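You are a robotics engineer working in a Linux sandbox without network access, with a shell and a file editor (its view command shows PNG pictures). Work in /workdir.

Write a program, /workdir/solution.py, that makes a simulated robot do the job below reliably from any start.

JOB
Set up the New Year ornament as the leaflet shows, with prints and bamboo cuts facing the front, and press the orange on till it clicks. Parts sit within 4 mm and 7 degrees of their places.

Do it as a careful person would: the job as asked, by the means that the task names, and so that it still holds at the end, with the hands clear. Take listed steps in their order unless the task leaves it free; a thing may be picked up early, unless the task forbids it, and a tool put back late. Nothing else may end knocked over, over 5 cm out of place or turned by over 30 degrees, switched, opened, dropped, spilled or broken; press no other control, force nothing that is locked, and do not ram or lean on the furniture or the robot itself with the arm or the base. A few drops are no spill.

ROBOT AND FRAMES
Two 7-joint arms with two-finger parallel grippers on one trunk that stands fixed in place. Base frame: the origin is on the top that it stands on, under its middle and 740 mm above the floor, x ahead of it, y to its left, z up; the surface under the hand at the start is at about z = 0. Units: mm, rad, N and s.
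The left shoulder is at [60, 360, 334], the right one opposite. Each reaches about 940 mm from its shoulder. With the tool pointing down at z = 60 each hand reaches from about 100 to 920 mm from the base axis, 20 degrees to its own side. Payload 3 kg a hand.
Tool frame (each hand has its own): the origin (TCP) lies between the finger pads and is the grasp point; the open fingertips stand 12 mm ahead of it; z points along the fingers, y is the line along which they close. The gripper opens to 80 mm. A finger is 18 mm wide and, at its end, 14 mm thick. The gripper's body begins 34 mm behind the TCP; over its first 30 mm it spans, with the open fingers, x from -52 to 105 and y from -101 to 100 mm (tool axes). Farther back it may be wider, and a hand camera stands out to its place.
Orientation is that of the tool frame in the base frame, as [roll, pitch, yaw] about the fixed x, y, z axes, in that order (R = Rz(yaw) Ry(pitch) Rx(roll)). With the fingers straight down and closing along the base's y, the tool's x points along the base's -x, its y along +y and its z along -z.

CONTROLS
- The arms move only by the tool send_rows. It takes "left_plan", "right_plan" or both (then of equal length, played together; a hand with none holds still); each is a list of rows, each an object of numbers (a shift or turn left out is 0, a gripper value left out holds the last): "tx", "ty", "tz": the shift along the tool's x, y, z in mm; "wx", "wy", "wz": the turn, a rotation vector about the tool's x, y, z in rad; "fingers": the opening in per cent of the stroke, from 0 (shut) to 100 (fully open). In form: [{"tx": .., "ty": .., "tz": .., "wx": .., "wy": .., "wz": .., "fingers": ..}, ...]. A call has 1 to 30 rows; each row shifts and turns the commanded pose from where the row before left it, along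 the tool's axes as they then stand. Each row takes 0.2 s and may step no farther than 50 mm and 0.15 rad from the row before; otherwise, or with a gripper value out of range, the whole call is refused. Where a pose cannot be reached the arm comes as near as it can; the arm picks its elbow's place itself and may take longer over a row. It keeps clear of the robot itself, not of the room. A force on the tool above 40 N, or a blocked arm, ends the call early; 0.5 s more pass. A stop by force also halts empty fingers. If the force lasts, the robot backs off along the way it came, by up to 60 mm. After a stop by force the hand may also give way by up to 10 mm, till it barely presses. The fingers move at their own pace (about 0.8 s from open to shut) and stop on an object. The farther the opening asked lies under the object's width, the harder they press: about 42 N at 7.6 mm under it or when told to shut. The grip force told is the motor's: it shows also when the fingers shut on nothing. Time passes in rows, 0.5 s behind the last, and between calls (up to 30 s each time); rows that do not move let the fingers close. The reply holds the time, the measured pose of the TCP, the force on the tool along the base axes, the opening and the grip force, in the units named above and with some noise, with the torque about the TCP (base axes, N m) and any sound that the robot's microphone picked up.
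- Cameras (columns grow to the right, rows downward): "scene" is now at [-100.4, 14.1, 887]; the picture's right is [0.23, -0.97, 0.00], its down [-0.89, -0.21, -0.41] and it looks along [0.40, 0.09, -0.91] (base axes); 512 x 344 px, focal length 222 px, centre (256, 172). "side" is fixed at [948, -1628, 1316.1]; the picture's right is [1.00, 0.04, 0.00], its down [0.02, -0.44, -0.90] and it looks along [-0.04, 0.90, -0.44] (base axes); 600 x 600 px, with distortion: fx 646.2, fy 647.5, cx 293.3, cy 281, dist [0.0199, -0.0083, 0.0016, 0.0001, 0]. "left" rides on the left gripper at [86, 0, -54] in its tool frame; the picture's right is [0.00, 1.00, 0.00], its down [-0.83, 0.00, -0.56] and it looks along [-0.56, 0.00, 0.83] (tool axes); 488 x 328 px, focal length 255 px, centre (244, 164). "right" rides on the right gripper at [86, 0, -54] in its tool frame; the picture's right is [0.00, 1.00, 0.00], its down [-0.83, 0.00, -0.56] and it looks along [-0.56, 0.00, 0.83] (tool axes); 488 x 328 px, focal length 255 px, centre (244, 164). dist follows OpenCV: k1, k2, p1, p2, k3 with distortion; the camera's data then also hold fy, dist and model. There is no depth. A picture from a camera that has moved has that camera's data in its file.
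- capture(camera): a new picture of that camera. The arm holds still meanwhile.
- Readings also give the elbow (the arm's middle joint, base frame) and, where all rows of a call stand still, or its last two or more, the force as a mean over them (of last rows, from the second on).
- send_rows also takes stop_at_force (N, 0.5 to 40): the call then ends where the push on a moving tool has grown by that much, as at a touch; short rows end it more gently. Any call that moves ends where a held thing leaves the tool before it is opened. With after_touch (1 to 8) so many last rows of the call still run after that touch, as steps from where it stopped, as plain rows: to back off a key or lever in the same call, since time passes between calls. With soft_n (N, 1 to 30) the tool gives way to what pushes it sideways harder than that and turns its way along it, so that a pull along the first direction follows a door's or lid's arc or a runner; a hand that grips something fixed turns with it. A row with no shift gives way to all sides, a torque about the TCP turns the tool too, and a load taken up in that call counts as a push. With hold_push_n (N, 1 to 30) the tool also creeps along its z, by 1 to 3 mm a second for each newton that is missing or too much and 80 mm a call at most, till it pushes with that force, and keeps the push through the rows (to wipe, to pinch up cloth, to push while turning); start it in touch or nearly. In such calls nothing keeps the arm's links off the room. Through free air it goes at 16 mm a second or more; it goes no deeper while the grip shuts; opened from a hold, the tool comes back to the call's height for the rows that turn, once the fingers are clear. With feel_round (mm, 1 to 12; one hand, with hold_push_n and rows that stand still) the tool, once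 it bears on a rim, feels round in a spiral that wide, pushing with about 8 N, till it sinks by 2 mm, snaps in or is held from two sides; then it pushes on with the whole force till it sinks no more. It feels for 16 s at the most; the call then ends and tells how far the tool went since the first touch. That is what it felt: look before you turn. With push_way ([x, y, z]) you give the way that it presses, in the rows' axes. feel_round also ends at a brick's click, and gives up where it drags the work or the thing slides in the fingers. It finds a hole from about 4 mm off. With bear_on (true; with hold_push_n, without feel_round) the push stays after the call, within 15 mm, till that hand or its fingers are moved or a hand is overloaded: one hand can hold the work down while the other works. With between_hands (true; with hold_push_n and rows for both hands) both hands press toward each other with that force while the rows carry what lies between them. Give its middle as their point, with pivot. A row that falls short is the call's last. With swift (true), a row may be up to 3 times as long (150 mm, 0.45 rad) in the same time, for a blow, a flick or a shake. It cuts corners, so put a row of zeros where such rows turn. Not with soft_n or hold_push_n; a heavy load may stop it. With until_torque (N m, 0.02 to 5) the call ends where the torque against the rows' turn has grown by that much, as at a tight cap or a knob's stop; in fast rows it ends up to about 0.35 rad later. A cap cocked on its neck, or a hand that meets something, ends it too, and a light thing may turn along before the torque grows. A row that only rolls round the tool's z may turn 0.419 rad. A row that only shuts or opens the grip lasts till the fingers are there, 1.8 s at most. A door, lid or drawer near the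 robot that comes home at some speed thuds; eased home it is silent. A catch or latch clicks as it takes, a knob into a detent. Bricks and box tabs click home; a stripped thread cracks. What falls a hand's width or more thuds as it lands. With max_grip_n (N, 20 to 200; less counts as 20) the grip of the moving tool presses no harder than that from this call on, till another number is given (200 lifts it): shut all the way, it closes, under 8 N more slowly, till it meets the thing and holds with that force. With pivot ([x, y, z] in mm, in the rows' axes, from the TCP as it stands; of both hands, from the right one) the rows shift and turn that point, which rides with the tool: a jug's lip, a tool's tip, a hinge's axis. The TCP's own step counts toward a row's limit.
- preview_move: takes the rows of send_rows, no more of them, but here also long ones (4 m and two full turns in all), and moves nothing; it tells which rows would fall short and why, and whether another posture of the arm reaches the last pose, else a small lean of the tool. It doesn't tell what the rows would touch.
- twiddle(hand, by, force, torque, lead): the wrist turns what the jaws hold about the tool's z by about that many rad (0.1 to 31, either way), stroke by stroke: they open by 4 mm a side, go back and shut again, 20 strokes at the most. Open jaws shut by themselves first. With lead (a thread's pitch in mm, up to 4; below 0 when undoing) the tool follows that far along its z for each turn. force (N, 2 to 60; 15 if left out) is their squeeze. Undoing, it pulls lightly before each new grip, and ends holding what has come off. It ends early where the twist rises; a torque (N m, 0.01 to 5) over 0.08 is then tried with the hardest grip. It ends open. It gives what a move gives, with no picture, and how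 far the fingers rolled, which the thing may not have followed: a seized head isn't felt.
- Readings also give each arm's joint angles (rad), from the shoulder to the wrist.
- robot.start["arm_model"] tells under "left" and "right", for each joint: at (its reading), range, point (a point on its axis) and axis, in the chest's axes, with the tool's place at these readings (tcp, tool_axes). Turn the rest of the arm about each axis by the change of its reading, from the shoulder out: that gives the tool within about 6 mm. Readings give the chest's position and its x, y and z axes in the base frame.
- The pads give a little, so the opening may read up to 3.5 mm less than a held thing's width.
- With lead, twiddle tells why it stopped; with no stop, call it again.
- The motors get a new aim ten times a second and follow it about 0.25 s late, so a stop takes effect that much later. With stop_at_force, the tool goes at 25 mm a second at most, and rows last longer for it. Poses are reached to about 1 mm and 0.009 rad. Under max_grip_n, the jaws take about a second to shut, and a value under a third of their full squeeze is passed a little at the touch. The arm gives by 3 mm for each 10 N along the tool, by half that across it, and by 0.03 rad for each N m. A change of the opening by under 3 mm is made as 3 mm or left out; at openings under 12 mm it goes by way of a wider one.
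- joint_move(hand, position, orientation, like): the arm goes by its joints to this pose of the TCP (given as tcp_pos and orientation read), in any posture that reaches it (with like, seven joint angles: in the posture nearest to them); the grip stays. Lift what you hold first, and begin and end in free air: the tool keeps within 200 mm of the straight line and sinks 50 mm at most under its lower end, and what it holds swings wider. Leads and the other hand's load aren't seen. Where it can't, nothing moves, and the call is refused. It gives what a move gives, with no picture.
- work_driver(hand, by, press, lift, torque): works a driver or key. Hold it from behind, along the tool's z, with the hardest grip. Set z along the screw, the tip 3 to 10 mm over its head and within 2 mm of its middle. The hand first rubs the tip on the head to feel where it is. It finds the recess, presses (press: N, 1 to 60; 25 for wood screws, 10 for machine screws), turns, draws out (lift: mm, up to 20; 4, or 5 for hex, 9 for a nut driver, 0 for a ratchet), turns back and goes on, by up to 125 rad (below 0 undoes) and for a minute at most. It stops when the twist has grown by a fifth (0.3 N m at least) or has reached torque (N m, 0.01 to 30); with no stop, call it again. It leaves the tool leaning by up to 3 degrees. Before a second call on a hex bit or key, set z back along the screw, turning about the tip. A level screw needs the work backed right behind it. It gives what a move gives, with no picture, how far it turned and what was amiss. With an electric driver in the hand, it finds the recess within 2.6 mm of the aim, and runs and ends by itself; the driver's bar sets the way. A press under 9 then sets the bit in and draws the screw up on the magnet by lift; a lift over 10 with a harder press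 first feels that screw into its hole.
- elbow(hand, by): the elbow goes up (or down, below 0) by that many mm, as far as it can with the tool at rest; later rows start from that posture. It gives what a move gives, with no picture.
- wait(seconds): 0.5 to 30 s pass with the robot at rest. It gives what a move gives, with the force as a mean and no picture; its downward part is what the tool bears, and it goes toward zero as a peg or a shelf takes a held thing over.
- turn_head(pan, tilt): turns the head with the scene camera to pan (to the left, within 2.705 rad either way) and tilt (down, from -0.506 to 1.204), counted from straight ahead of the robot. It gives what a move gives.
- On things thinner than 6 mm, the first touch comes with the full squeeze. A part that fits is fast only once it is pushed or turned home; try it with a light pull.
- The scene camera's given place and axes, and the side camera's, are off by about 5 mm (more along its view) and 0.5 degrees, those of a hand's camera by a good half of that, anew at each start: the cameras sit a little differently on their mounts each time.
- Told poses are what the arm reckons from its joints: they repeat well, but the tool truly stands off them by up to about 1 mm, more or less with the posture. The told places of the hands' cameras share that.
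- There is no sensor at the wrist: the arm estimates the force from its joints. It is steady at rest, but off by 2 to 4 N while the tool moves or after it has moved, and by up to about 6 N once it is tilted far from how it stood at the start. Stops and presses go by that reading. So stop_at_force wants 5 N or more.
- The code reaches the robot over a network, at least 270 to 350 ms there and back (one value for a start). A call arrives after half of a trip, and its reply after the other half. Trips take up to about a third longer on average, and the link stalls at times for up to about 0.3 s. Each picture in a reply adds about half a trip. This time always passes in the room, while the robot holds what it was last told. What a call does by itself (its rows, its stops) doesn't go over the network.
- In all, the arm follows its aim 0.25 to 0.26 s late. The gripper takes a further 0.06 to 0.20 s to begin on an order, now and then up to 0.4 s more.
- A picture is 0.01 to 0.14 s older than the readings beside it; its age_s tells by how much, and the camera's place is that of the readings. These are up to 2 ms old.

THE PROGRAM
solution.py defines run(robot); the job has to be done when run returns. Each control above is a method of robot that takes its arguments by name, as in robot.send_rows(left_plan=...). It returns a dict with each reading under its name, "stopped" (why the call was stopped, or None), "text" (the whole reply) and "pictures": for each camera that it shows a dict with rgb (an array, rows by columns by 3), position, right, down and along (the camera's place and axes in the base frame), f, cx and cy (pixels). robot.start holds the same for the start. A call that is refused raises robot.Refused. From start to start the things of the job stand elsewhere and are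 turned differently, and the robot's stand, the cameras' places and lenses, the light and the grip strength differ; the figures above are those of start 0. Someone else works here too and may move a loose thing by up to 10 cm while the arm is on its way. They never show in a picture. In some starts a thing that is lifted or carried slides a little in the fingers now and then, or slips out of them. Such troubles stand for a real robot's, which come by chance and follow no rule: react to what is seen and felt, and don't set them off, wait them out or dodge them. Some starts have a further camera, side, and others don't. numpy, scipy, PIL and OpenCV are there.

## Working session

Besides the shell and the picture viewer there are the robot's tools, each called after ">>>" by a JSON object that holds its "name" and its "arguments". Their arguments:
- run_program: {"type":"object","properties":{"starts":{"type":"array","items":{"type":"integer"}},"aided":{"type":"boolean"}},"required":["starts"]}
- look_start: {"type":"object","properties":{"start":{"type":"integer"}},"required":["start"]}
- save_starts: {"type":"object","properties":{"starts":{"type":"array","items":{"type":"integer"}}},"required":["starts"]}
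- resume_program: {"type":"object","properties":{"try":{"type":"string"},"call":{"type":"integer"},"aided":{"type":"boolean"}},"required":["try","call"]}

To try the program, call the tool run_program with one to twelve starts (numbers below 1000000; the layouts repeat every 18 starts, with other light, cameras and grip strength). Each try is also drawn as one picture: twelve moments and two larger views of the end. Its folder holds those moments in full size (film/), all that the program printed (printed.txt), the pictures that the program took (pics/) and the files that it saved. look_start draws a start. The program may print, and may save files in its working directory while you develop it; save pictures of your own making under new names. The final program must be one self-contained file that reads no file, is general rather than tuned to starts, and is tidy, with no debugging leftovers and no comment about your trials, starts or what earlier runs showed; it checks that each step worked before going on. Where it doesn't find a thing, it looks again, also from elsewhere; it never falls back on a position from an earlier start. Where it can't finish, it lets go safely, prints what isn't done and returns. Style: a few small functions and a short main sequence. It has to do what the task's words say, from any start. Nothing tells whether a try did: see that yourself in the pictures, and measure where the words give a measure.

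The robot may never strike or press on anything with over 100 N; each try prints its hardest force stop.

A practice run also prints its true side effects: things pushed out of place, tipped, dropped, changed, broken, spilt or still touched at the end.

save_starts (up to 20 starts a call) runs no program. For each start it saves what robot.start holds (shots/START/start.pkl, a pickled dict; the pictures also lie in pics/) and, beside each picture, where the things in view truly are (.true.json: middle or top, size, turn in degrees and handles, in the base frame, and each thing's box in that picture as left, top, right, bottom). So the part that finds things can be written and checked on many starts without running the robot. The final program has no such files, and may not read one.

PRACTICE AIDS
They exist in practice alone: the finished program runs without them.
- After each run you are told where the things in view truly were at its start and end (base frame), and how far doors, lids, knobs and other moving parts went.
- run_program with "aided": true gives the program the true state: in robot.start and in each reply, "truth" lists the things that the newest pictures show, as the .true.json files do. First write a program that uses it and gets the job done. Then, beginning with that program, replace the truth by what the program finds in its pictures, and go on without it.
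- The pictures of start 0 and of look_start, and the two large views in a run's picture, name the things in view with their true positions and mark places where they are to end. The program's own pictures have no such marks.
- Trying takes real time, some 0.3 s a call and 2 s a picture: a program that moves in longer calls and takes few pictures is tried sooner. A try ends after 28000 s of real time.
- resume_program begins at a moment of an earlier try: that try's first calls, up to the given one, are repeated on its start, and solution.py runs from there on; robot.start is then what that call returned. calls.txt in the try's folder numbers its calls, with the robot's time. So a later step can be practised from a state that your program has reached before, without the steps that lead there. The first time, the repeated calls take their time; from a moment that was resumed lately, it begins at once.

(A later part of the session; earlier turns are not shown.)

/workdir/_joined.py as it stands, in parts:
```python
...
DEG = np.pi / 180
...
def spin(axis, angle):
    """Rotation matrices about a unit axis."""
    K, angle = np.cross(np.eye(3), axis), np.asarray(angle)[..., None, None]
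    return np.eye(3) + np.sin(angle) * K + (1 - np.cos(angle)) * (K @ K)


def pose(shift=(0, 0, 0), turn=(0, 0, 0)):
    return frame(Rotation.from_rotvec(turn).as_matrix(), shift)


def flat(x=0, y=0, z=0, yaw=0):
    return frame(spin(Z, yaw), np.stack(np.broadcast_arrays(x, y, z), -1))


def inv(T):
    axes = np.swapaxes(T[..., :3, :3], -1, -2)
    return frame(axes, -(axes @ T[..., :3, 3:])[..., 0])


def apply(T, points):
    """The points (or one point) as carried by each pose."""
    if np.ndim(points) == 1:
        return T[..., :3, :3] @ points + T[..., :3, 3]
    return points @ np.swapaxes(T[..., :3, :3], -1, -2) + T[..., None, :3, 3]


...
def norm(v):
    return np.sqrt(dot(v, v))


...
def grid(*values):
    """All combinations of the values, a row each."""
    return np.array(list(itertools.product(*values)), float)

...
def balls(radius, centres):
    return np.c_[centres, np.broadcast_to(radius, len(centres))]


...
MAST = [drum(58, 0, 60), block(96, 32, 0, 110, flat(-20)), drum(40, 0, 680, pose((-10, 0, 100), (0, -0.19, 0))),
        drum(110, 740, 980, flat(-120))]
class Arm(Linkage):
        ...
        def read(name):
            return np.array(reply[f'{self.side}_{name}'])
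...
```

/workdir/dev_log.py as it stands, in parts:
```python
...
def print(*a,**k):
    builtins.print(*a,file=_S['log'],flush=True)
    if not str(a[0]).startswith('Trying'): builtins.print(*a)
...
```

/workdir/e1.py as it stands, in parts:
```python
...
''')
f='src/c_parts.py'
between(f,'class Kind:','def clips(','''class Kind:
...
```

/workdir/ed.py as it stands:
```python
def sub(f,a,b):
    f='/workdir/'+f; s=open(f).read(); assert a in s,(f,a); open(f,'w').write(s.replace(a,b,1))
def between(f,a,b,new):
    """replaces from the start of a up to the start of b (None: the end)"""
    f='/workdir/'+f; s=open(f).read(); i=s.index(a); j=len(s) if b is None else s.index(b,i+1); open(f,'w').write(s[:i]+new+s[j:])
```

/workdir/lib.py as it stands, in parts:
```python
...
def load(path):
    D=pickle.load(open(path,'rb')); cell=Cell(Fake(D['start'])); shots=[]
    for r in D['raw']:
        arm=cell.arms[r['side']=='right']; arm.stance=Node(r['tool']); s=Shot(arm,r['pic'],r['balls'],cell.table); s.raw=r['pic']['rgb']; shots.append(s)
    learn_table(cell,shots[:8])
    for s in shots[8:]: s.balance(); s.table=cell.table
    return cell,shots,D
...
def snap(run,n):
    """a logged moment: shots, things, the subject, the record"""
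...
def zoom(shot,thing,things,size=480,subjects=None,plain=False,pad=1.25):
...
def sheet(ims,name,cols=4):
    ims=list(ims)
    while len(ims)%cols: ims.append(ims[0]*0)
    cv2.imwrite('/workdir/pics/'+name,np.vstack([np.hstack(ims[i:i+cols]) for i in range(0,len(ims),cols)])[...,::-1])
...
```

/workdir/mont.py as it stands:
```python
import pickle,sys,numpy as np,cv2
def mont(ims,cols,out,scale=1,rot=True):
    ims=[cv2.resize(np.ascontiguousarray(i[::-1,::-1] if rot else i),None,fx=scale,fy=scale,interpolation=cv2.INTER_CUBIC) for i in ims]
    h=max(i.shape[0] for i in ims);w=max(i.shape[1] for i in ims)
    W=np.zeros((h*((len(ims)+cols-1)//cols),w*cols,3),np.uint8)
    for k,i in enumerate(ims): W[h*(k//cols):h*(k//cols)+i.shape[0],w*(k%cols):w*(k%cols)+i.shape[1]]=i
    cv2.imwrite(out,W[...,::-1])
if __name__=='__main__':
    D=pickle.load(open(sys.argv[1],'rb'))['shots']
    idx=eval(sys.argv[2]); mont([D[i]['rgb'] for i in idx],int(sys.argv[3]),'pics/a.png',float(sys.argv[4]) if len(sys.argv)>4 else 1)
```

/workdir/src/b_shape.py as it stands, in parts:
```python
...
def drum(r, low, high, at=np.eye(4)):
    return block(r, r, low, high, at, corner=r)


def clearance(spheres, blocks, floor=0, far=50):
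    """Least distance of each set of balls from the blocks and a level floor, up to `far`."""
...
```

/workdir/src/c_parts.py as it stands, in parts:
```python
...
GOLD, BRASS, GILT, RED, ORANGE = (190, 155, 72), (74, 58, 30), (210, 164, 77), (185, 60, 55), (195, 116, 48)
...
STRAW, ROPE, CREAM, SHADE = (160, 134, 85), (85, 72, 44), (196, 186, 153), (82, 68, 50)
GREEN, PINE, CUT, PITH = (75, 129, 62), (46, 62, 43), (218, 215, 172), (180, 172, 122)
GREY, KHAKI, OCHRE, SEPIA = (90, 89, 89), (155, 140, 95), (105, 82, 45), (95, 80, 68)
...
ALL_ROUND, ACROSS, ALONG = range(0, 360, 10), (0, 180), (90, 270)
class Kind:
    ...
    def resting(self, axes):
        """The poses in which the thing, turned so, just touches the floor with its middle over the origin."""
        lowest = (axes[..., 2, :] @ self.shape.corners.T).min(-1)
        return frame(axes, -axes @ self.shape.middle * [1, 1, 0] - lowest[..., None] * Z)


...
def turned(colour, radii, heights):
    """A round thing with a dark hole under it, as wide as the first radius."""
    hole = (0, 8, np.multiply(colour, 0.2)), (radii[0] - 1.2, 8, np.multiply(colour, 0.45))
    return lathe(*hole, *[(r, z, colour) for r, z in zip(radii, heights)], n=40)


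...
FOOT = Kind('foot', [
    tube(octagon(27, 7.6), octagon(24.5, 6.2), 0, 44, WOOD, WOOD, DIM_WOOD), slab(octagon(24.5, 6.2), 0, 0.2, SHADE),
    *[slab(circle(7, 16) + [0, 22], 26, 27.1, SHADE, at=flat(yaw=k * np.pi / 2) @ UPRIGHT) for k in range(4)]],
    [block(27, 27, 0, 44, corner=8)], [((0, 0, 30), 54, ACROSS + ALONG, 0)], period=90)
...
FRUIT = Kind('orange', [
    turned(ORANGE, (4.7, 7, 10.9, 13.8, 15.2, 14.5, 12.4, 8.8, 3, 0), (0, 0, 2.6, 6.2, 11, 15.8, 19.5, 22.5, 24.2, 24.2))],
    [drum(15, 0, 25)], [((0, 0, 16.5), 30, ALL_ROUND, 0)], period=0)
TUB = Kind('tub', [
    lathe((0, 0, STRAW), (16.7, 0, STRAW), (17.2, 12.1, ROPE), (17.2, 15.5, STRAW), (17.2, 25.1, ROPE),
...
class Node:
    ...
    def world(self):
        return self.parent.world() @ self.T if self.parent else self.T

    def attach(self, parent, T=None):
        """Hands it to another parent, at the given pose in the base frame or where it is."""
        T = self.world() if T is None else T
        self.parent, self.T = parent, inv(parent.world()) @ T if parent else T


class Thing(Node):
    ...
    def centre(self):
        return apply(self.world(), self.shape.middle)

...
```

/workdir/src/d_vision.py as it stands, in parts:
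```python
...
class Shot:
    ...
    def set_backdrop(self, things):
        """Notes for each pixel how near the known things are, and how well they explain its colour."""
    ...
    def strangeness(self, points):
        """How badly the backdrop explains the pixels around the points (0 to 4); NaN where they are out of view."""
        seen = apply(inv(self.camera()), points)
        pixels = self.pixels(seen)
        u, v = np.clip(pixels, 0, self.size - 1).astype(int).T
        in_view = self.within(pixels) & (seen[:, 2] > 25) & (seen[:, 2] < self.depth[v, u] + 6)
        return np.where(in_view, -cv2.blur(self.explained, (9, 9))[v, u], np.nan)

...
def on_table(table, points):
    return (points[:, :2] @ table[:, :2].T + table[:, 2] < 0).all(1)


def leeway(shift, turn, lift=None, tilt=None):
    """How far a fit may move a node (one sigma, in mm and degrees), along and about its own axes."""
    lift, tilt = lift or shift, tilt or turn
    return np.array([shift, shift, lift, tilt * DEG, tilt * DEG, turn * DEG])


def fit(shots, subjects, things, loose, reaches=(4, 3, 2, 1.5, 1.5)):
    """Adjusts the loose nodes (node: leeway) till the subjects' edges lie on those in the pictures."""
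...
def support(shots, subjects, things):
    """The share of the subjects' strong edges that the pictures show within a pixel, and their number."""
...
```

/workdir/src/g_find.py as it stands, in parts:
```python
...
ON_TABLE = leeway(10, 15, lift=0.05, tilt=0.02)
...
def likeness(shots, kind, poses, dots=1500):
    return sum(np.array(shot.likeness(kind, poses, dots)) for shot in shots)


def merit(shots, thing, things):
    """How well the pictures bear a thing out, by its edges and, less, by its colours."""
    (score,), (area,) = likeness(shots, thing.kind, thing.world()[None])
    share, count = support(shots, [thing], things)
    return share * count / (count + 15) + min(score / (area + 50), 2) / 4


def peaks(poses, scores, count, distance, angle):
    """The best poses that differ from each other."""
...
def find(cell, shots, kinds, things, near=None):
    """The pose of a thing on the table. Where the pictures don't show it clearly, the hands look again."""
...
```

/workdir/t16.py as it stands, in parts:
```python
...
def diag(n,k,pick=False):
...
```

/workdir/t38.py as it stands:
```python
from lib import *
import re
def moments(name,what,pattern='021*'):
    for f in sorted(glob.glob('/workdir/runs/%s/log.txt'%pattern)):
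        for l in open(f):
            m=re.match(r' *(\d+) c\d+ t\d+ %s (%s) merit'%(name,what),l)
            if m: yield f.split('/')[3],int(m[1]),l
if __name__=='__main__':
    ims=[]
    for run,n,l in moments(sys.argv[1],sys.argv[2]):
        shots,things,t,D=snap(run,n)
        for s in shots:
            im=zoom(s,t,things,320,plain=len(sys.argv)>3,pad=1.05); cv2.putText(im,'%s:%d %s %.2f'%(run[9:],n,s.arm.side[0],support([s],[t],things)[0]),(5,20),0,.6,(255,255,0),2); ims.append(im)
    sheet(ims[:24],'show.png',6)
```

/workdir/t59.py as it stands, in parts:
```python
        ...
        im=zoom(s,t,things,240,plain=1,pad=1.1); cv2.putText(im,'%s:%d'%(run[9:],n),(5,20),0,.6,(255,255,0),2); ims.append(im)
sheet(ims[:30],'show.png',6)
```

```bash
cd /workdir && cat > e2.py <<'E'
from ed import *
f='src/g_find.py'
between(f,'def peaks(','def find(','''def peaks(poses, scores, count, distance, angle=np.pi, axes=(0,)):
    """The best poses that differ from each other, in place or by the way that one of these axes points."""
    best = []
    for k in np.argsort(-scores)[:5000]:
        alike = [poses[best, :3, axis] @ poses[k, :3, axis] >= np.cos(angle) for axis in axes]
        if len(best) < count and not np.all([norm(poses[best, :3, 3] - poses[k, :3, 3]) < distance, *alike], 0).any():
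            best.append(k)
    return poses[best]


def climb(shots, kind, poses, moves):
    """Takes each pose to where the colours match best, by ever smaller shares of the moves about its middle."""
    moves, middle = np.diag(moves * [1, 1, 1, 1, 1, kind.period > 0])[moves > 0], flat(*kind.shape.middle)
    moves, poses, scores = np.vstack([np.zeros(6), moves, -moves]), poses.copy(), np.zeros(len(poses))
    for scale, dots in ((0.6, 500), (0.3, 1000), (0.12, 1500)):
        steps, moving = middle @ pose(*np.split(moves * scale, 2, 1)) @ inv(middle), np.arange(len(poses))
        for _ in range(8):
            near = poses[moving, None] @ steps
            found = likeness(shots, kind, near.reshape(-1, 4, 4), dots)[0].reshape(len(near), -1)
            poses[moving], scores[moving] = near[np.arange(len(near)), found.argmax(1)], found.max(1)
            moving = moving[found.argmax(1) > 0]
            if not len(moving):
                break
    return poses, scores


def level_moves(step, degrees):
    return np.array([step, step, 0, 0, 0, degrees * DEG])


def odd_spots(shots, things, area, step, levels):
    """Spots on the table or on a known thing, at these levels, where the pictures show something unknown."""
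    spots = grid(*(np.arange(low, high, step) for low, high in area.T), np.add(levels, 8))
    spots = spots[(np.nansum([shot.strangeness(spots) - 0.8 for shot in shots], 0) > 0) & on_table(shots[0].table, spots)]
    if len(spots):
        blocks = MAST + [b for thing in things for b in thing.blocks()]
        borne = clearance(balls(0, spots - 10 * Z)[:, None], blocks) < 0
        spots = spots[borne & (clearance(balls(5, spots)[:, None], blocks, -np.inf) >= 0)]
    return flat(*(spots - 8 * Z).T)


def settle(shots, thing, things):
    """Turns a standing thing to where it fits the pictures best. Gives its merit."""
    kind, tried = thing.kind, []
    poses, scores = climb(shots, kind, flat(*thing.world()[:3, 3], kind.yaws), level_moves(4, 8))
    starts = peaks(poses, scores, 4, np.inf, min(kind.period / 6, 25) * DEG)
    for T, reaches in [(T, (4, 2.5, 1.5)) for T in starts] + [(starts[0], (12, 8, 6, 4, 2.5, 1.5))]:
        thing.attach(thing.parent, T)
        fit(shots, [thing], things, {thing: ON_TABLE}, reaches)
        tried.append((merit(shots, thing, things), thing.T))
    best, thing.T = max(tried, key=lambda pair: pair[0])
    return best


def standing(shots, kind, things, area):
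    """The merits and poses of the best matches for a thing that stands on the table, between two corners."""
    step, wide = np.clip(kind.shape.radius / 5, 5, 20), np.ptp(kind.shape.corners[:, :2], axis=0).max() > 50
    poses = (odd_spots(shots, things, area, step, [0])[:, None] @ flat(yaw=kind.yaws[:None if wide else 1])).reshape(-1, 4, 4)
    if len(poses):
        poses = peaks(poses, likeness(shots, kind, poses, 60 + int(kind.shape.radius))[0], 10, 4 * step, 40 * DEG)
        for T in peaks(*climb(shots, kind, poses, level_moves(step, 15)), 3, kind.shape.radius):
            thing = Thing(kind, T)
            yield settle(shots, thing, things + [thing]), thing.T


def fallen(shots, kind, things, area):
    """The same for a thing that lies in any way, perhaps on another."""
    turns = grid(range(0, 360, 20), range(0, 91 if kind is FOOT else 181, 45), range(0, kind.period or 1, 90))
    heading, tilt, roll = turns[(turns[:, 1] % 180 > 0) | (turns[:, 2] == 0)].T * DEG
    rests, step = kind.resting(spin(Z, heading) @ spin(X, tilt) @ spin(Z, roll)), np.clip(kind.shape.radius / 5, 6, 20)
    poses = (odd_spots(shots, things, area, step, range(0, 100, 5))[:, None] @ rests).reshape(-1, 4, 4)
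    if len(poses):
        axes = (0, 2) if kind.period else (2,)
        poses = peaks(poses, likeness(shots, kind, poses, 80)[0], 30, 4 * step, 40 * DEG, axes)
        for T in peaks(*climb(shots, kind, poses, leeway(step, 20)), 8, 15, 30 * DEG, axes):
            thing = Thing(kind, T)
            fit(shots, [thing], things + [thing], {thing: leeway(4, 10)}, (4, 3, 2, 1.5))
            yield merit(shots, thing, things + [thing]), thing.T


''')
E
python e2.py; cat > t60.py <<'E'
from lib import *
from t38 import moments
import re
def truth_of(run,n):
    L=open('/workdir/runs/%s/log.txt'%run).read().split('\n')
    i=[k for k,l in enumerate(L) if re.match(r' *%d c\d+ '%n,l)][0]
    for l in (L[i-1],L[i+1]):
        if l.startswith('truth'): return eval(l[6:])
def cases(names,what):
    for name in names:
        for run,n,l in moments(name,what,'024*'):
            u=truth_of(run,n)
            if u and u['centre'][2]>-5: yield name,run,n,u
def tilt(T): return np.arccos(np.clip(T[2,2],-1,1))/DEG
if __name__=='__main__':
    out=[]
    for name,run,n,u in cases(sys.argv[2].split(','),sys.argv[1]):
        shots,things,t,D=snap(run,n); others=[x for x in things if x is not t]; c=np.array(u['centre']); t0=time.time()
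        if not shots: continue
        for s in shots: s.set_backdrop(others)
        r=60 if sys.argv[1]=='near' else 200; area=c[:2]+np.array([[-r],[r]])
        def show(R):
            R=sorted(R,key=lambda p:-p[0])[:3]
            return ' '.join('%.2f(%.1f) d%.0f t%.0f |'%(m,np.divide(*(likeness(shots,t.kind,T[None])[:,0]+[0,50])),norm(apply(T,t.shape.middle)-c),tilt(T)) for m,T in R)
        A=list(standing(shots,t.kind,others,area)); B=list(fallen(shots,t.kind,others,area)); out.append((name,run,n,u,A,B))
        print('%-6s %s:%d true t%d z%d  UP %s  ANY %s %.0fs'%(name[:6],run[9:],n,u['tilt'],c[2],show(sorted(A,key=lambda p:-p[0])[:1]),show(B),time.time()-t0),flush=True)
    pickle.dump(out,open('o60_%s_%s.pkl'%(sys.argv[1],sys.argv[2][:4]),'wb'))
E
export OMP_NUM_THREADS=1 OPENBLAS_NUM_THREADS=1; (python t60.py near "small mochi,large mochi,orange,tub,barrel" > o1.txt 2>&1 &) ; timeout 560 python t60.py near "foot,tray,bamboo,plaque" > o2.txt 2>&1; cat o1.txt o2.txt
```

```text
small  19:51 true t147 z14  UP 0.79(3.0) d5 t0 |  ANY 1.21(3.6) d1 t147 | 1.18(3.6) d1 t148 | 0.95(3.3) d11 t38 | 2s
small  21:8 true t0 z15  UP 1.36(3.7) d1 t0 |  ANY 1.21(3.7) d0 t0 | 1.00(3.4) d12 t176 | 0.99(2.9) d13 t153 | 2s
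small  22:7 true t147 z14  UP 0.80(3.1) d5 t0 |  ANY 1.16(3.6) d1 t146 | 0.99(3.4) d11 t29 | 0.93(3.3) d13 t36 | 2s
small  23:68 true t20 z34  UP   ANY 1.34(3.4) d1 t17 | 1.33(3.4) d1 t27 | 1.24(3.4) d4 t19 | 2s
small  27:41 true t0 z15  UP 1.38(3.7) d1 t0 |  ANY 1.37(3.7) d1 t0 | 1.05(3.2) d14 t161 | 1.04(3.5) d4 t27 | 2s
small  31:7 true t0 z23  UP 1.03(2.3) d10 t0 |  ANY 1.17(2.8) d6 t43 | 1.15(2.6) d0 t1 | 1.13(2.6) d3 t25 | 2s
small  45:7 true t30 z22  UP 0.64(3.3) d10 t0 |  ANY 1.16(3.6) d1 t31 | 1.06(3.3) d13 t151 | 1.06(3.1) d13 t165 | 2s
small  46:25 true t147 z14  UP 0.76(3.0) d4 t0 |  ANY 1.15(3.7) d0 t147 | 0.94(3.0) d5 t154 | 0.83(3.3) d13 t33 | 2s
small  49:54 true t0 z15  UP 1.38(3.0) d1 t0 |  ANY 1.31(3.1) d1 t0 | 1.02(3.2) d2 t20 | 1.00(2.9) d4 t29 | 2s
large  20:53 true t0 z31  UP 0.90(3.4) d15 t0 |  ANY 1.39(3.6) d0 t0 | 1.21(3.7) d4 t31 | 1.19(3.4) d14 t156 | 3s
large  22:39 true t0 z17  UP 1.30(3.7) d0 t0 |  ANY 1.32(3.6) d1 t1 | 1.11(3.5) d13 t178 | 1.02(3.3) d15 t152 | 2s
large  23:8 true t0 z17  UP 1.29(3.8) d0 t0 |  ANY 1.29(3.7) d1 t0 | 1.07(3.3) d14 t155 | 1.06(3.6) d13 t178 | 3s
large  26:35 true t0 z17  UP 1.28(3.7) d1 t0 |  ANY 1.33(3.7) d2 t0 | 1.10(3.5) d12 t178 | 1.08(3.1) d12 t152 | 2s
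large  27:7 true t0 z17  UP 1.33(3.6) d1 t0 |  ANY 1.33(3.6) d1 t0 | 1.16(3.1) d14 t149 | 1.12(3.3) d13 t177 | 2s
large  31:30 true t0 z31  UP 0.71(3.2) d15 t0 |  ANY 1.41(3.6) d1 t0 | 1.07(3.4) d13 t173 | 1.03(3.5) d5 t30 | 3s
large  38:27 true t151 z17  UP 0.75(1.4) d62 t0 |  ANY 0.98(3.2) d1 t152 | 0.94(3.0) d9 t23 | 0.86(1.9) d56 t40 | 2s
large  46:31 true t151 z17  UP 0.63(2.6) d6 t0 |  ANY 1.18(3.6) d0 t151 | 0.95(3.4) d12 t31 | 0.74(2.4) d14 t97 | 3s
large  49:60 true t13 z22  UP 1.02(3.5) d5 t0 |  ANY 1.28(3.7) d0 t12 | 1.15(3.4) d13 t167 | 1.04(3.4) d5 t20 | 3s
orange 19:25 true t42 z14  UP 0.89(2.9) d2 t0 |  ANY 1.25(3.0) d1 t19 | 1.24(3.1) d0 t74 | 1.22(3.0) d1 t49 | 2s
orange 20:59 true t0 z12  UP 1.30(2.8) d1 t0 |  ANY 1.32(2.9) d1 t31 | 1.30(3.0) d1 t159 | 1.28(2.8) d2 t34 | 2s
orange 21:28 true t0 z12  UP 1.26(2.9) d1 t0 |  ANY 1.33(3.0) d1 t32 | 1.32(3.0) d1 t30 | 1.23(3.0) d1 t11 | 2s
orange 22:51 true t0 z12  UP 1.02(2.8) d1 t0 |  ANY 1.23(2.9) d1 t22 | 1.16(3.0) d1 t35 | 1.13(2.8) d1 t160 | 2s
orange 23:41 true t180 z12  UP 0.91(2.6) d0 t0 |  ANY 1.11(2.7) d2 t40 | 1.05(2.8) d2 t46 | 1.03(2.9) d0 t176 | 2s
orange 27:47 true t154 z27  UP   ANY 1.40(3.2) d1 t154 | 1.29(3.0) d2 t7 | 1.28(3.0) d2 t45 | 2s
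orange 38:50 true t0 z12  UP 0.70(2.5) d1 t0 |  ANY 0.78(2.7) d2 t155 | 0.72(2.6) d1 t7 | 0.67(2.7) d3 t76 | 2s
orange 45:13 true t180 z12  UP 1.08(2.5) d0 t0 |  ANY 1.31(2.8) d2 t33 | 1.25(2.8) d1 t31 | 1.23(2.8) d1 t179 | 2s
orange 46:67 true t0 z12  UP 1.29(2.9) d1 t0 |  ANY 1.33(2.9) d1 t16 | 1.31(2.9) d2 t72 | 1.31(3.0) d1 t31 | 2s
tub    19:37 true t0 z17  UP 1.27(2.5) d0 t0 |  ANY 1.27(2.1) d1 t0 | 0.78(1.1) d7 t172 | 0.67(1.1) d1 t30 | 3s
tub    19:63 true t0 z17  UP 1.24(2.7) d1 t0 |  ANY 1.25(2.3) d1 t0 | 0.91(1.3) d8 t180 | 0.81(1.5) d6 t27 | 2s
tub    20:7 true t0 z17  UP 1.32(2.4) d1 t0 |  ANY 1.36(2.0) d1 t0 | 0.90(1.1) d7 t178 | 0.72(1.1) d2 t27 | 2s
tub    20:65 true t92 z17  UP 1.30(2.3) d58 t0 |  ANY 1.33(2.1) d1 t91 | 1.30(2.4) d58 t0 | 0.96(1.6) d2 t102 | 2s
tub    21:21 true t91 z17  UP 0.77(-0.2) d40 t0 |  ANY 1.26(2.6) d1 t90 | 0.83(2.0) d3 t121 | 0.81(2.1) d4 t122 | 2s
tub    22:25 true t91 z17  UP 0.76(1.2) d2 t0 |  ANY 1.25(2.3) d1 t90 | 0.87(1.7) d0 t172 | 0.80(1.5) d5 t143 | 2s
tub    23:54 true t91 z17  UP 0.77(1.7) d2 t0 |  ANY 1.30(2.8) d0 t91 | 0.88(2.1) d4 t122 | 0.83(2.2) d2 t153 | 2s
tub    23:61 true t92 z17  UP 0.46(1.2) d2 t0 |  ANY 1.07(2.2) d1 t91 | 0.78(2.2) d4 t127 | 0.73(2.1) d13 t143 | 2s
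tub    26:28 true t92 z17  UP 0.60(1.5) d1 t0 |  ANY 1.21(2.8) d1 t91 | 0.83(1.9) d4 t49 | 0.81(2.4) d5 t124 | 2s
tub    31:18 true t90 z17  UP 0.58(1.1) d1 t0 |  ANY 1.36(2.7) d1 t90 | 0.94(1.7) d4 t95 | 0.83(2.2) d2 t177 | 2s
tub    38:7 true t91 z17  UP 0.53(1.3) d2 t0 |  ANY 1.17(2.7) d1 t90 | 0.92(1.8) d5 t95 | 0.85(1.4) d7 t88 | 2s
tub    38:56 true t0 z17  UP 1.10(2.1) d0 t0 |  ANY 1.01(1.7) d1 t2 | 0.71(1.2) d6 t170 | 0.67(1.0) d8 t148 | 2s
tub    45:19 true t91 z17  UP 0.68(1.3) d1 t0 |  ANY 1.32(2.5) d1 t91 | 0.97(2.2) d2 t104 | 0.94(2.1) d1 t172 | 2s
tub    45:51 true t0 z17  UP 1.17(2.4) d1 t0 |  ANY 1.19(2.4) d1 t1 | 0.84(1.1) d7 t179 | 0.82(1.1) d8 t142 | 2s
tub    46:19 true t92 z17  UP 0.62(1.2) d1 t0 |  ANY 1.31(2.2) d1 t92 | 0.88(1.9) d1 t112 | 0.82(1.9) d2 t163 | 2s
tub    46:49 true t91 z17  UP 0.49(0.8) d1 t0 |  ANY 1.27(1.9) d1 t91 | 0.78(1.5) d4 t103 | 0.77(1.6) d1 t153 | 2s
tub    49:13 true t91 z31  UP 0.61(1.2) d14 t0 |  ANY 1.43(2.3) d0 t91 | 0.91(2.2) d4 t131 | 0.84(1.8) d1 t170 | 2s
barrel 20:41 true t86 z16  UP 0.68(1.2) d6 t0 |  ANY 1.21(1.8) d0 t86 | 1.16(1.8) d0 t86 | 0.81(1.4) d6 t156 | 3s
barrel 22:45 true t86 z16  UP 0.75(1.4) d6 t0 |  ANY 0.81(1.5) d7 t8 | 0.80(1.8) d9 t30 | 0.77(1.6) d5 t150 | 4s
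barrel 26:61 true t86 z16  UP 0.37(1.0) d4 t0 |  ANY 1.12(1.4) d0 t86 | 0.72(1.3) d5 t162 | 0.70(1.4) d9 t172 | 3s
barrel 38:13 true t86 z16  UP 0.49(0.9) d10 t0 |  ANY 0.88(1.1) d0 t86 | 0.86(1.1) d0 t86 | 0.67(1.1) d7 t3 | 3s
foot   19:43 true t180 z22  UP 0.89(0.9) d1 t0 |  ANY 0.97(1.0) d1 t0 | 0.95(0.9) d1 t0 | 0.92(0.8) d1 t0 | 3s
foot   20:29 true t0 z22  UP 0.92(0.9) d1 t0 |  ANY 0.98(1.1) d1 t0 | 0.94(0.9) d1 t0 | 0.79(1.0) d3 t7 | 2s
foot   22:13 true t90 z27  UP 0.33(0.4) d87 t0 |  ANY 0.73(0.4) d0 t90 | 0.32(0.2) d85 t1 | 0.27(0.2) d77 t4 | 3s
foot   23:35 true t180 z30  UP 0.30(-0.2) d9 t0 |  ANY 0.58(0.3) d0 t1 | 0.26(-0.1) d12 t30 | 0.25(-0.0) d12 t17 | 3s
foot   27:35 true t0 z22  UP 0.87(0.7) d0 t0 |  ANY 0.86(0.8) d0 t0 | 0.86(0.8) d0 t0 | 0.82(0.6) d0 t0 | 2s
foot   45:25 true t90 z27  UP -0.10(-1.2) d14 t0 |  ANY 0.72(0.1) d1 t90 | 0.28(-0.2) d13 t54 | 0.25(0.1) d31 t32 | 3s
foot   46:7 true t90 z27  UP 0.12(-0.3) d27 t0 |  ANY 0.53(0.3) d7 t84 | 0.52(0.3) d6 t93 | 0.49(0.4) d37 t21 | 1s
foot   49:34 true t171 z40  UP   ANY 1.32(1.7) d1 t9 | 1.32(1.7) d1 t9 | 1.32(1.6) d1 t9 | 2s
tray   19:19 true t23 z27  UP 0.33(0.3) d13 t0 |  ANY 1.07(1.0) d1 t23 | 0.97(1.1) d1 t23 | 0.47(0.5) d4 t26 | 3s
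tray   20:13 true t177 z13  UP -0.33(-1.7) d48 t0 |  ANY 0.76(0.8) d1 t177 | 0.75(0.8) d1 t177 | 0.74(0.8) d1 t177 | 4s
tray   21:35 true t7 z36  UP 0.57(1.4) d24 t0 |  ANY 1.41(2.1) d1 t7 | 1.31(2.0) d1 t7 | 1.30(1.9) d1 t7 | 4s
tray   22:19 true t7 z17  UP 0.61(0.9) d3 t0 |  ANY 1.11(1.1) d0 t7 | 0.98(1.1) d0 t7 | 0.96(1.0) d0 t7 | 3s
tray   23:21 true t0 z15  UP 1.11(1.3) d1 t0 |  ANY 1.10(1.3) d1 t0 | 0.98(1.2) d1 t0 | 0.94(1.1) d1 t0 | 3s
tray   26:8 true t0 z15  UP 1.12(1.3) d1 t0 |  ANY 1.13(1.3) d1 t0 | 0.98(1.3) d1 t0 | 0.90(0.9) d1 t0 | 3s
tray   27:13 true t0 z15  UP 1.14(1.2) d1 t0 |  ANY 1.14(1.2) d1 t0 | 0.99(1.1) d1 t0 | 0.97(1.1) d1 t0 | 3s
tray   31:24 true t167 z24  UP -0.18(-1.3) d10 t0 |  ANY 1.17(1.8) d1 t167 | 1.17(1.8) d1 t167 | 0.71(1.5) d2 t178 | 4s
tray   38:36 true t12 z19  UP 0.48(0.8) d5 t0 |  ANY 0.94(1.2) d0 t12 | 0.91(1.1) d0 t12 | 0.56(0.9) d4 t20 | 5s
tray   45:45 true t0 z15  UP 1.06(1.1) d1 t0 |  ANY 1.07(1.1) d1 t0 | 0.94(1.1) d1 t0 | 0.89(0.9) d1 t0 | 3s
tray   46:13 true t8 z37  UP   ANY 1.40(2.4) d1 t8 | 1.30(2.3) d1 t8 | 1.29(2.2) d1 t8 | 3s
bamboo 19:13 true t91 z11  UP 0.13(-0.5) d56 t0 |  ANY 1.22(1.9) d0 t91 | 0.96(1.6) d1 t93 | 0.91(1.5) d2 t89 | 3s
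bamboo 19:31 true t0 z64  UP -0.69(-3.2) d70 t0 |  ANY 1.25(1.5) d2 t1 | 0.60(0.9) d5 t7 | 0.58(1.1) d3 t5 | 3s
bamboo 20:35 true t93 z11  UP 0.03(-0.6) d43 t0 |  ANY 1.10(2.1) d1 t92 | 0.99(1.9) d6 t108 | 0.93(1.7) d13 t72 | 3s
bamboo 21:14 true t93 z11  UP -0.02(-1.1) d39 t0 |  ANY 1.24(2.0) d1 t92 | 0.92(1.3) d3 t90 | 0.85(1.6) d9 t103 | 3s
bamboo 22:57 true t0 z50  UP 1.29(1.9) d1 t0 |  ANY 1.28(2.0) d1 t0 | 0.78(1.2) d1 t3 | 0.69(0.9) d10 t5 | 2s
bamboo 26:48 true t92 z11  UP 0.08(-0.6) d43 t0 |  ANY 1.03(2.2) d2 t91 | 0.79(1.6) d10 t108 | 0.75(1.7) d9 t104 | 3s
bamboo 26:54 true t90 z25  UP   ANY 1.15(2.0) d1 t91 | 1.07(2.0) d1 t91 | 0.77(1.5) d12 t99 | 2s
bamboo 27:27 true t91 z11  UP 0.39(-0.1) d60 t0 |  ANY 1.36(2.2) d1 t91 | 1.10(1.8) d7 t107 | 1.01(1.8) d6 t104 | 2s
bamboo 38:21 true t94 z24  UP   ANY 1.00(1.3) d1 t93 | 0.65(1.0) d2 t93 | 0.57(0.8) d7 t126 | 2s
bamboo 38:42 true t91 z11  UP 0.11(-0.5) d54 t0 |  ANY 1.13(1.7) d1 t90 | 0.72(1.1) d4 t92 | 0.69(1.1) d7 t79 | 2s
bamboo 45:31 true t93 z11  UP 0.29(0.0) d44 t0 |  ANY 1.15(1.7) d1 t92 | 0.92(1.6) d14 t116 | 0.70(1.2) d5 t138 | 2s
bamboo 45:57 true t92 z25  UP 0.14(-0.8) d29 t0 |  ANY 1.33(1.8) d1 t90 | 0.71(1.5) d5 t100 | 0.70(1.0) d2 t89 | 3s
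bamboo 46:37 true t91 z11  UP -0.10(-1.5) d46 t0 |  ANY 1.07(1.6) d1 t90 | 0.95(1.5) d6 t100 | 0.87(1.4) d6 t102 | 2s
bamboo 46:43 true t79 z21  UP 0.26(-0.3) d33 t0 |  ANY 0.90(1.7) d5 t86 | 0.75(1.2) d8 t94 | 0.71(1.3) d7 t90 | 3s
bamboo 49:28 true t99 z19  UP 0.20(-0.7) d32 t0 |  ANY 1.15(2.2) d1 t98 | 1.00(1.9) d13 t112 | 0.95(1.8) d2 t101 | 3s
plaque 20:23 true t0 z33  UP 0.36(0.3) d97 t0 |  ANY 0.89(1.4) d84 t85 | 0.85(1.1) d82 t84 | 0.62(0.8) d66 t98 | 3s
plaque 22:31 true t0 z47  UP 0.62(0.9) d14 t0 |  ANY 0.77(1.9) d9 t41 | 0.70(1.7) d8 t122 | 0.68(1.3) d13 t35 | 3s
plaque 23:14 true t90 z3  UP 0.12(-0.7) d37 t0 |  ANY 1.13(0.9) d1 t90 | 1.05(1.0) d2 t90 | 1.05(0.9) d2 t90 | 3s
plaque 26:14 true t90 z3  UP 0.14(-0.6) d36 t0 |  ANY 1.05(1.3) d1 t91 | 1.01(1.1) d2 t92 | 0.96(1.1) d1 t90 | 4s
plaque 27:21 true t0 z33  UP 1.24(1.7) d1 t0 |  ANY 1.24(1.7) d1 t0 | 1.23(1.7) d1 t180 | 0.75(1.0) d1 t180 | 3s
plaque 45:37 true t90 z17  UP   ANY 1.02(0.8) d1 t91 | 0.95(0.5) d1 t91 | 0.94(0.5) d1 t90 | 2s
plaque 46:61 true t90 z3  UP 0.23(0.2) d96 t0 |  ANY 1.32(1.6) d1 t89 | 1.32(1.6) d1 t91 | 0.99(1.4) d4 t100 | 4s
plaque 49:19 true t90 z3  UP 0.09(-1.0) d58 t0 |  ANY 1.13(1.2) d2 t89 | 1.12(1.2) d2 t91 | 0.99(0.9) d10 t107 | 4s
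```

```bash
cd /workdir && cat > t61.py <<'E'
from lib import *
R={(r[1][9:],r[2]):r for f in glob.glob('o60_%s_*.pkl'%sys.argv[1]) for r in pickle.load(open(f,'rb'))}
ims=[]
for a in sys.argv[2:]:
    k,n=a.split(':'); name,run,n,u,A,B=R[k,int(n)]; shots,things,t,D=snap(run,n); m,t.T=max(A+B,key=lambda p:p[0]); T=t.T
    if norm(t.centre()-u['centre'])>20: t.T=flat(*(u['centre']-t.shape.middle))
    for s in shots:
        for plain in (1,0):
            im=zoom(s,t,things,300,plain=plain,pad=1.3); cv2.putText(im,'%s %.2f/%d'%(a,*support([s],[t],things)),(5,20),0,.6,(255,255,0),2); ims.append(im)
sheet(ims,'show.png',4 if len(ims)<=20 else 8)
E
export OMP_NUM_THREADS=1 OPENBLAS_NUM_THREADS=1; python t61.py near 22:13 23:35 45:25 46:7 22:45 20:23 22:31 38:50
```

```text
(no output)
```

View /workdir/pics/show.png

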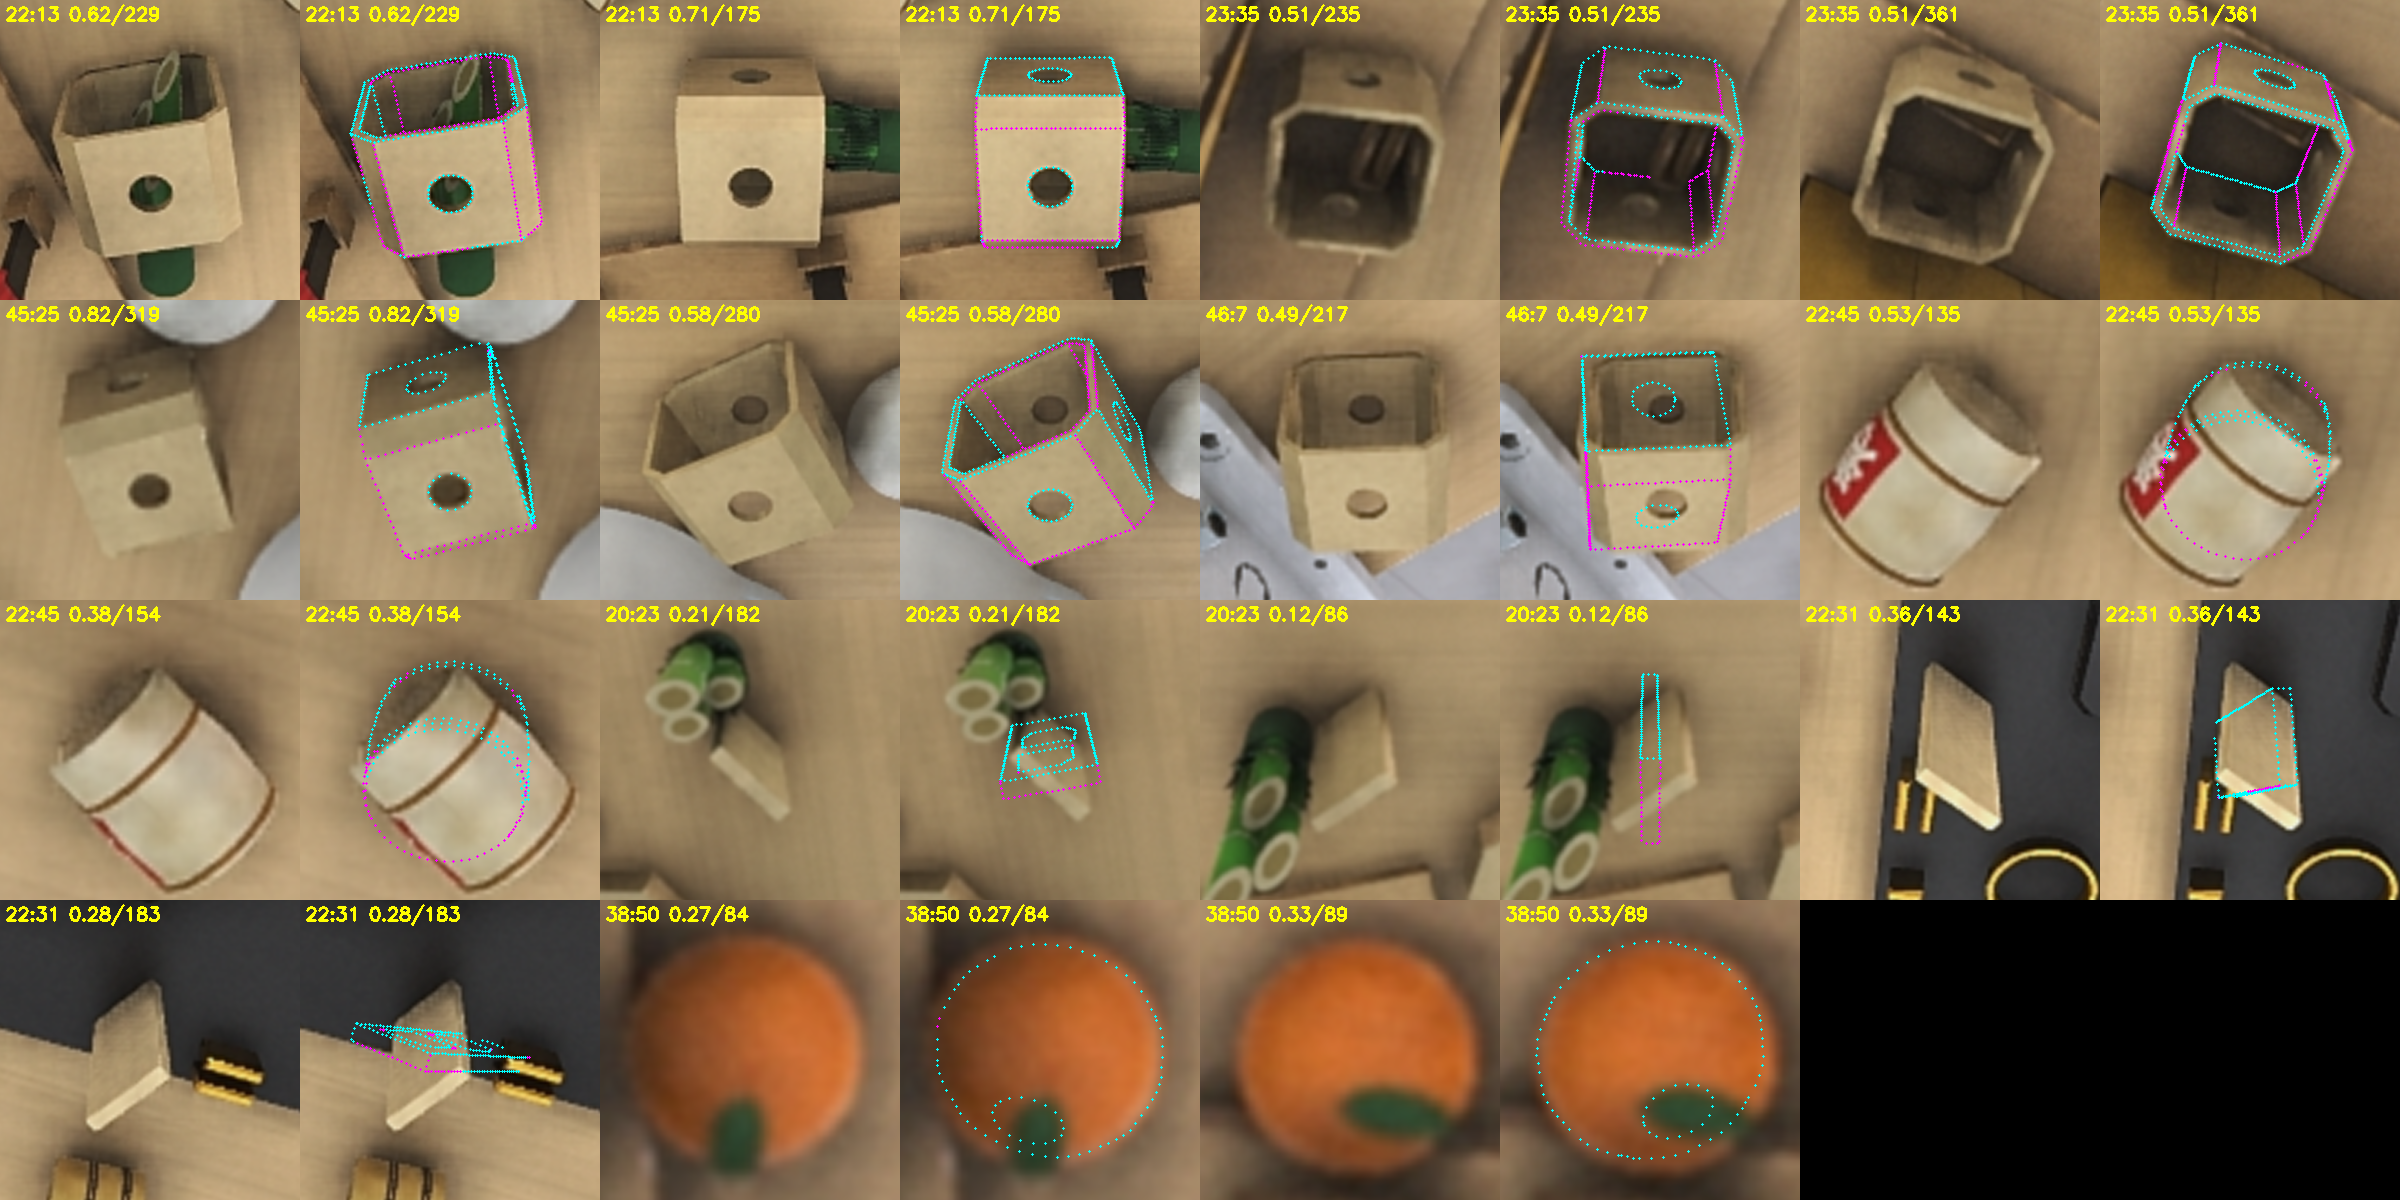

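```bash
cd /workdir && cat > e3.py <<'E'
from ed import *
f='src/g_find.py'
sub(f,'range(0, kind.period or 1, 90))','range(0, kind.period or 1, 45))')
sub(f,'likeness(shots, kind, poses, 80)[0], 30, 4 * step, 40 * DEG, axes)','likeness(shots, kind, poses, 120)[0], 80, 3 * step, 35 * DEG, axes)')
sub(f,'leeway(step, 20)), 8, 15, 30 * DEG, axes)','leeway(step, 20)), 20, 12, 25 * DEG, axes)')
sub('src/c_parts.py','''    turned(ORANGE, (4.7, 7, 10.9, 13.8, 15.2, 14.5, 12.4, 8.8, 3, 0), (0, 0, 2.6, 6.2, 11, 15.8, 19.5, 22.5, 24.2, 24.2))],
    [drum(15, 0, 25)], [((0, 0, 16.5), 30, ALL_ROUND, 0)], period=0)
''','''    turned(ORANGE, (4.7, 7, 10.9, 13.8, 15.2, 14.5, 12.4, 8.8, 3.5, 0), (0, 0, 2.6, 6.2, 11, 15.8, 19.5, 22.5, 24.1, 24.2))],
    [drum(15, 0, 25)], [((0, 0, 16.5), 30, ALL_ROUND, 0)], period=0)
FRUIT.shape.colours[FRUIT.shape.faces[..., 2].min(1) > 24] = LEAF  # without edges, as it may point any way
''')
sub('src/c_parts.py','GREEN, PINE, CUT, PITH = (75, 129, 62), (46, 62, 43),','GREEN, PINE, LEAF, CUT, PITH = (75, 129, 62), (46, 62, 43), (58, 95, 54),')
sub('t60.py','''out.append((name,run,n,u,A,B))''','''A,B=[[(m,T,np.divide(*(likeness(shots,t.kind,T[None])[:,0]+[0,50]))) for m,T in R] for R in (A,B)]; out.append((name,run,n,u,A,B))''')
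sub('t60.py','for m,T in R)','for m,T,_ in R)')
sub('t61.py','m,t.T=max','m,t.T,_=max')
E
python e3.py; export OMP_NUM_THREADS=1 OPENBLAS_NUM_THREADS=1; (python t60.py near "small mochi,large mochi,orange,tub,barrel" > o1.txt 2>&1 &) ; timeout 570 python t60.py near "foot,tray,bamboo,plaque" > o2.txt 2>&1; grep -h -E "^orange|^barrel|^foot|^plaque" o1.txt o2.txt; tail -n2 o1.txt o2.txt
```

```text
orange 19:25 true t42 z14  UP 0.89(2.7) d2 t0 |  ANY 1.31(3.1) d0 t77 | 1.26(3.0) d0 t85 | 1.23(3.1) d0 t61 | 4s
orange 20:59 true t0 z12  UP 1.30(2.8) d1 t0 |  ANY 1.33(2.9) d1 t21 | 1.31(2.9) d1 t160 | 1.29(2.8) d1 t72 | 4s
orange 21:28 true t0 z12  UP 1.26(2.9) d1 t0 |  ANY 1.31(3.0) d1 t34 | 1.31(2.9) d1 t31 | 1.25(3.1) d1 t18 | 4s
orange 22:51 true t0 z12  UP 1.02(2.8) d1 t0 |  ANY 1.17(2.7) d1 t143 | 1.17(2.8) d1 t42 | 1.16(2.7) d1 t84 | 3s
orange 23:41 true t180 z12  UP 0.89(2.6) d0 t0 |  ANY 1.10(2.6) d3 t78 | 1.07(2.6) d2 t63 | 1.06(2.6) d2 t40 | 4s
orange 27:47 true t154 z27  UP   ANY 1.41(3.1) d1 t154 | 1.40(3.2) d1 t153 | 1.35(3.0) d2 t27 | 4s
orange 38:50 true t0 z12  UP 0.71(2.4) d1 t0 |  ANY 0.78(2.7) d2 t155 | 0.76(2.4) d3 t138 | 0.75(2.4) d1 t35 | 4s
orange 45:13 true t180 z12  UP 1.09(2.6) d0 t0 |  ANY 1.29(2.7) d2 t33 | 1.22(2.7) d1 t46 | 1.22(2.9) d1 t178 | 5s
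orange 46:67 true t0 z12  UP 1.32(2.9) d1 t0 |  ANY 1.34(2.9) d1 t34 | 1.32(2.8) d2 t42 | 1.27(3.1) d1 t16 | 5s
barrel 20:41 true t86 z16  UP 0.68(1.2) d6 t0 |  ANY 1.21(1.8) d0 t86 | 1.17(1.7) d0 t86 | 1.14(1.5) d1 t86 | 6s
barrel 22:45 true t86 z16  UP 0.75(1.4) d6 t0 |  ANY 1.26(1.9) d1 t87 | 1.17(1.8) d1 t87 | 0.89(1.9) d7 t155 | 8s
barrel 26:61 true t86 z16  UP 0.37(1.0) d4 t0 |  ANY 1.16(1.4) d0 t86 | 1.11(1.3) d0 t86 | 1.08(1.2) d0 t86 | 7s
barrel 38:13 true t86 z16  UP 0.49(0.9) d10 t0 |  ANY 0.88(1.1) d0 t86 | 0.86(1.0) d0 t86 | 0.81(1.0) d0 t86 | 7s
foot   19:43 true t180 z22  UP 0.89(0.9) d1 t0 |  ANY 0.97(1.0) d1 t0 | 0.97(0.9) d1 t1 | 0.95(0.9) d1 t0 | 6s
foot   20:29 true t0 z22  UP 0.92(0.9) d1 t0 |  ANY 0.97(1.1) d1 t2 | 0.94(0.9) d1 t0 | 0.93(0.9) d1 t0 | 5s
foot   22:13 true t90 z27  UP 0.33(0.4) d87 t0 |  ANY 0.74(0.3) d0 t90 | 0.73(0.4) d0 t90 | 0.38(0.7) d99 t1 | 6s
foot   23:35 true t180 z30  UP 0.30(-0.2) d9 t0 |  ANY 0.57(0.3) d0 t0 | 0.22(-0.1) d12 t19 | 0.21(0.0) d12 t13 | 5s
foot   27:35 true t0 z22  UP 0.87(0.7) d0 t0 |  ANY 0.86(0.8) d0 t0 | 0.82(0.6) d0 t0 | 0.82(0.7) d1 t2 | 5s
foot   45:25 true t90 z27  UP -0.10(-1.2) d14 t0 |  ANY 0.73(0.1) d1 t90 | 0.36(0.2) d6 t82 | 0.28(-0.2) d13 t54 | 5s
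foot   46:7 true t90 z27  UP 0.12(-0.3) d27 t0 |  ANY 0.56(0.3) d19 t99 | 0.55(0.0) d5 t93 | 0.49(0.4) d37 t21 | 2s
foot   49:34 true t171 z40  UP   ANY 1.32(1.7) d1 t9 | 1.32(1.7) d1 t9 | 1.32(1.6) d1 t9 | 5s
plaque 20:23 true t0 z33  UP 0.36(0.3) d97 t0 |  ANY 0.89(1.4) d84 t85 | 0.85(1.1) d82 t84 | 0.62(0.8) d66 t98 | 8s
plaque 22:31 true t0 z47  UP 0.62(0.9) d14 t0 |  ANY 1.07(1.5) d6 t176 | 0.87(2.1) d12 t156 | 0.76(1.5) d15 t122 | 6s
plaque 23:14 true t90 z3  UP 0.12(-0.7) d37 t0 |  ANY 1.12(0.9) d1 t90 | 1.05(1.0) d2 t90 | 1.05(0.9) d2 t90 | 6s
plaque 26:14 true t90 z3  UP 0.14(-0.6) d36 t0 |  ANY 1.08(1.3) d1 t90 | 1.01(1.1) d2 t92 | 0.98(1.1) d1 t91 | 7s
plaque 27:21 true t0 z33  UP 1.24(1.7) d1 t0 |  ANY 1.24(1.7) d1 t0 | 1.23(1.7) d1 t180 | 0.95(1.4) d6 t179 | 7s
plaque 45:37 true t90 z17  UP   ANY 1.03(0.8) d1 t90 | 0.96(0.5) d1 t90 | 0.94(0.5) d1 t90 | 5s
plaque 46:61 true t90 z3  UP 0.23(0.2) d96 t0 |  ANY 1.32(1.6) d1 t89 | 1.32(1.6) d1 t91 | 1.30(1.6) d1 t90 | 7s
plaque 49:19 true t90 z3  UP 0.09(-1.0) d58 t0 |  ANY 1.17(1.2) d1 t91 | 1.16(1.2) d1 t90 | 1.15(1.2) d0 t90 | 8s
==> o1.txt <==
barrel 26:61 true t86 z16  UP 0.37(1.0) d4 t0 |  ANY 1.16(1.4) d0 t86 | 1.11(1.3) d0 t86 | 1.08(1.2) d0 t86 | 7s
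barrel 38:13 true t86 z16  UP 0.49(0.9) d10 t0 |  ANY 0.88(1.1) d0 t86 | 0.86(1.0) d0 t86 | 0.81(1.0) d0 t86 | 7s

==> o2.txt <==
plaque 46:61 true t90 z3  UP 0.23(0.2) d96 t0 |  ANY 1.32(1.6) d1 t89 | 1.32(1.6) d1 t91 | 1.30(1.6) d1 t90 | 7s
plaque 49:19 true t90 z3  UP 0.09(-1.0) d58 t0 |  ANY 1.17(1.2) d1 t91 | 1.16(1.2) d1 t90 | 1.15(1.2) d0 t90 | 8s
```

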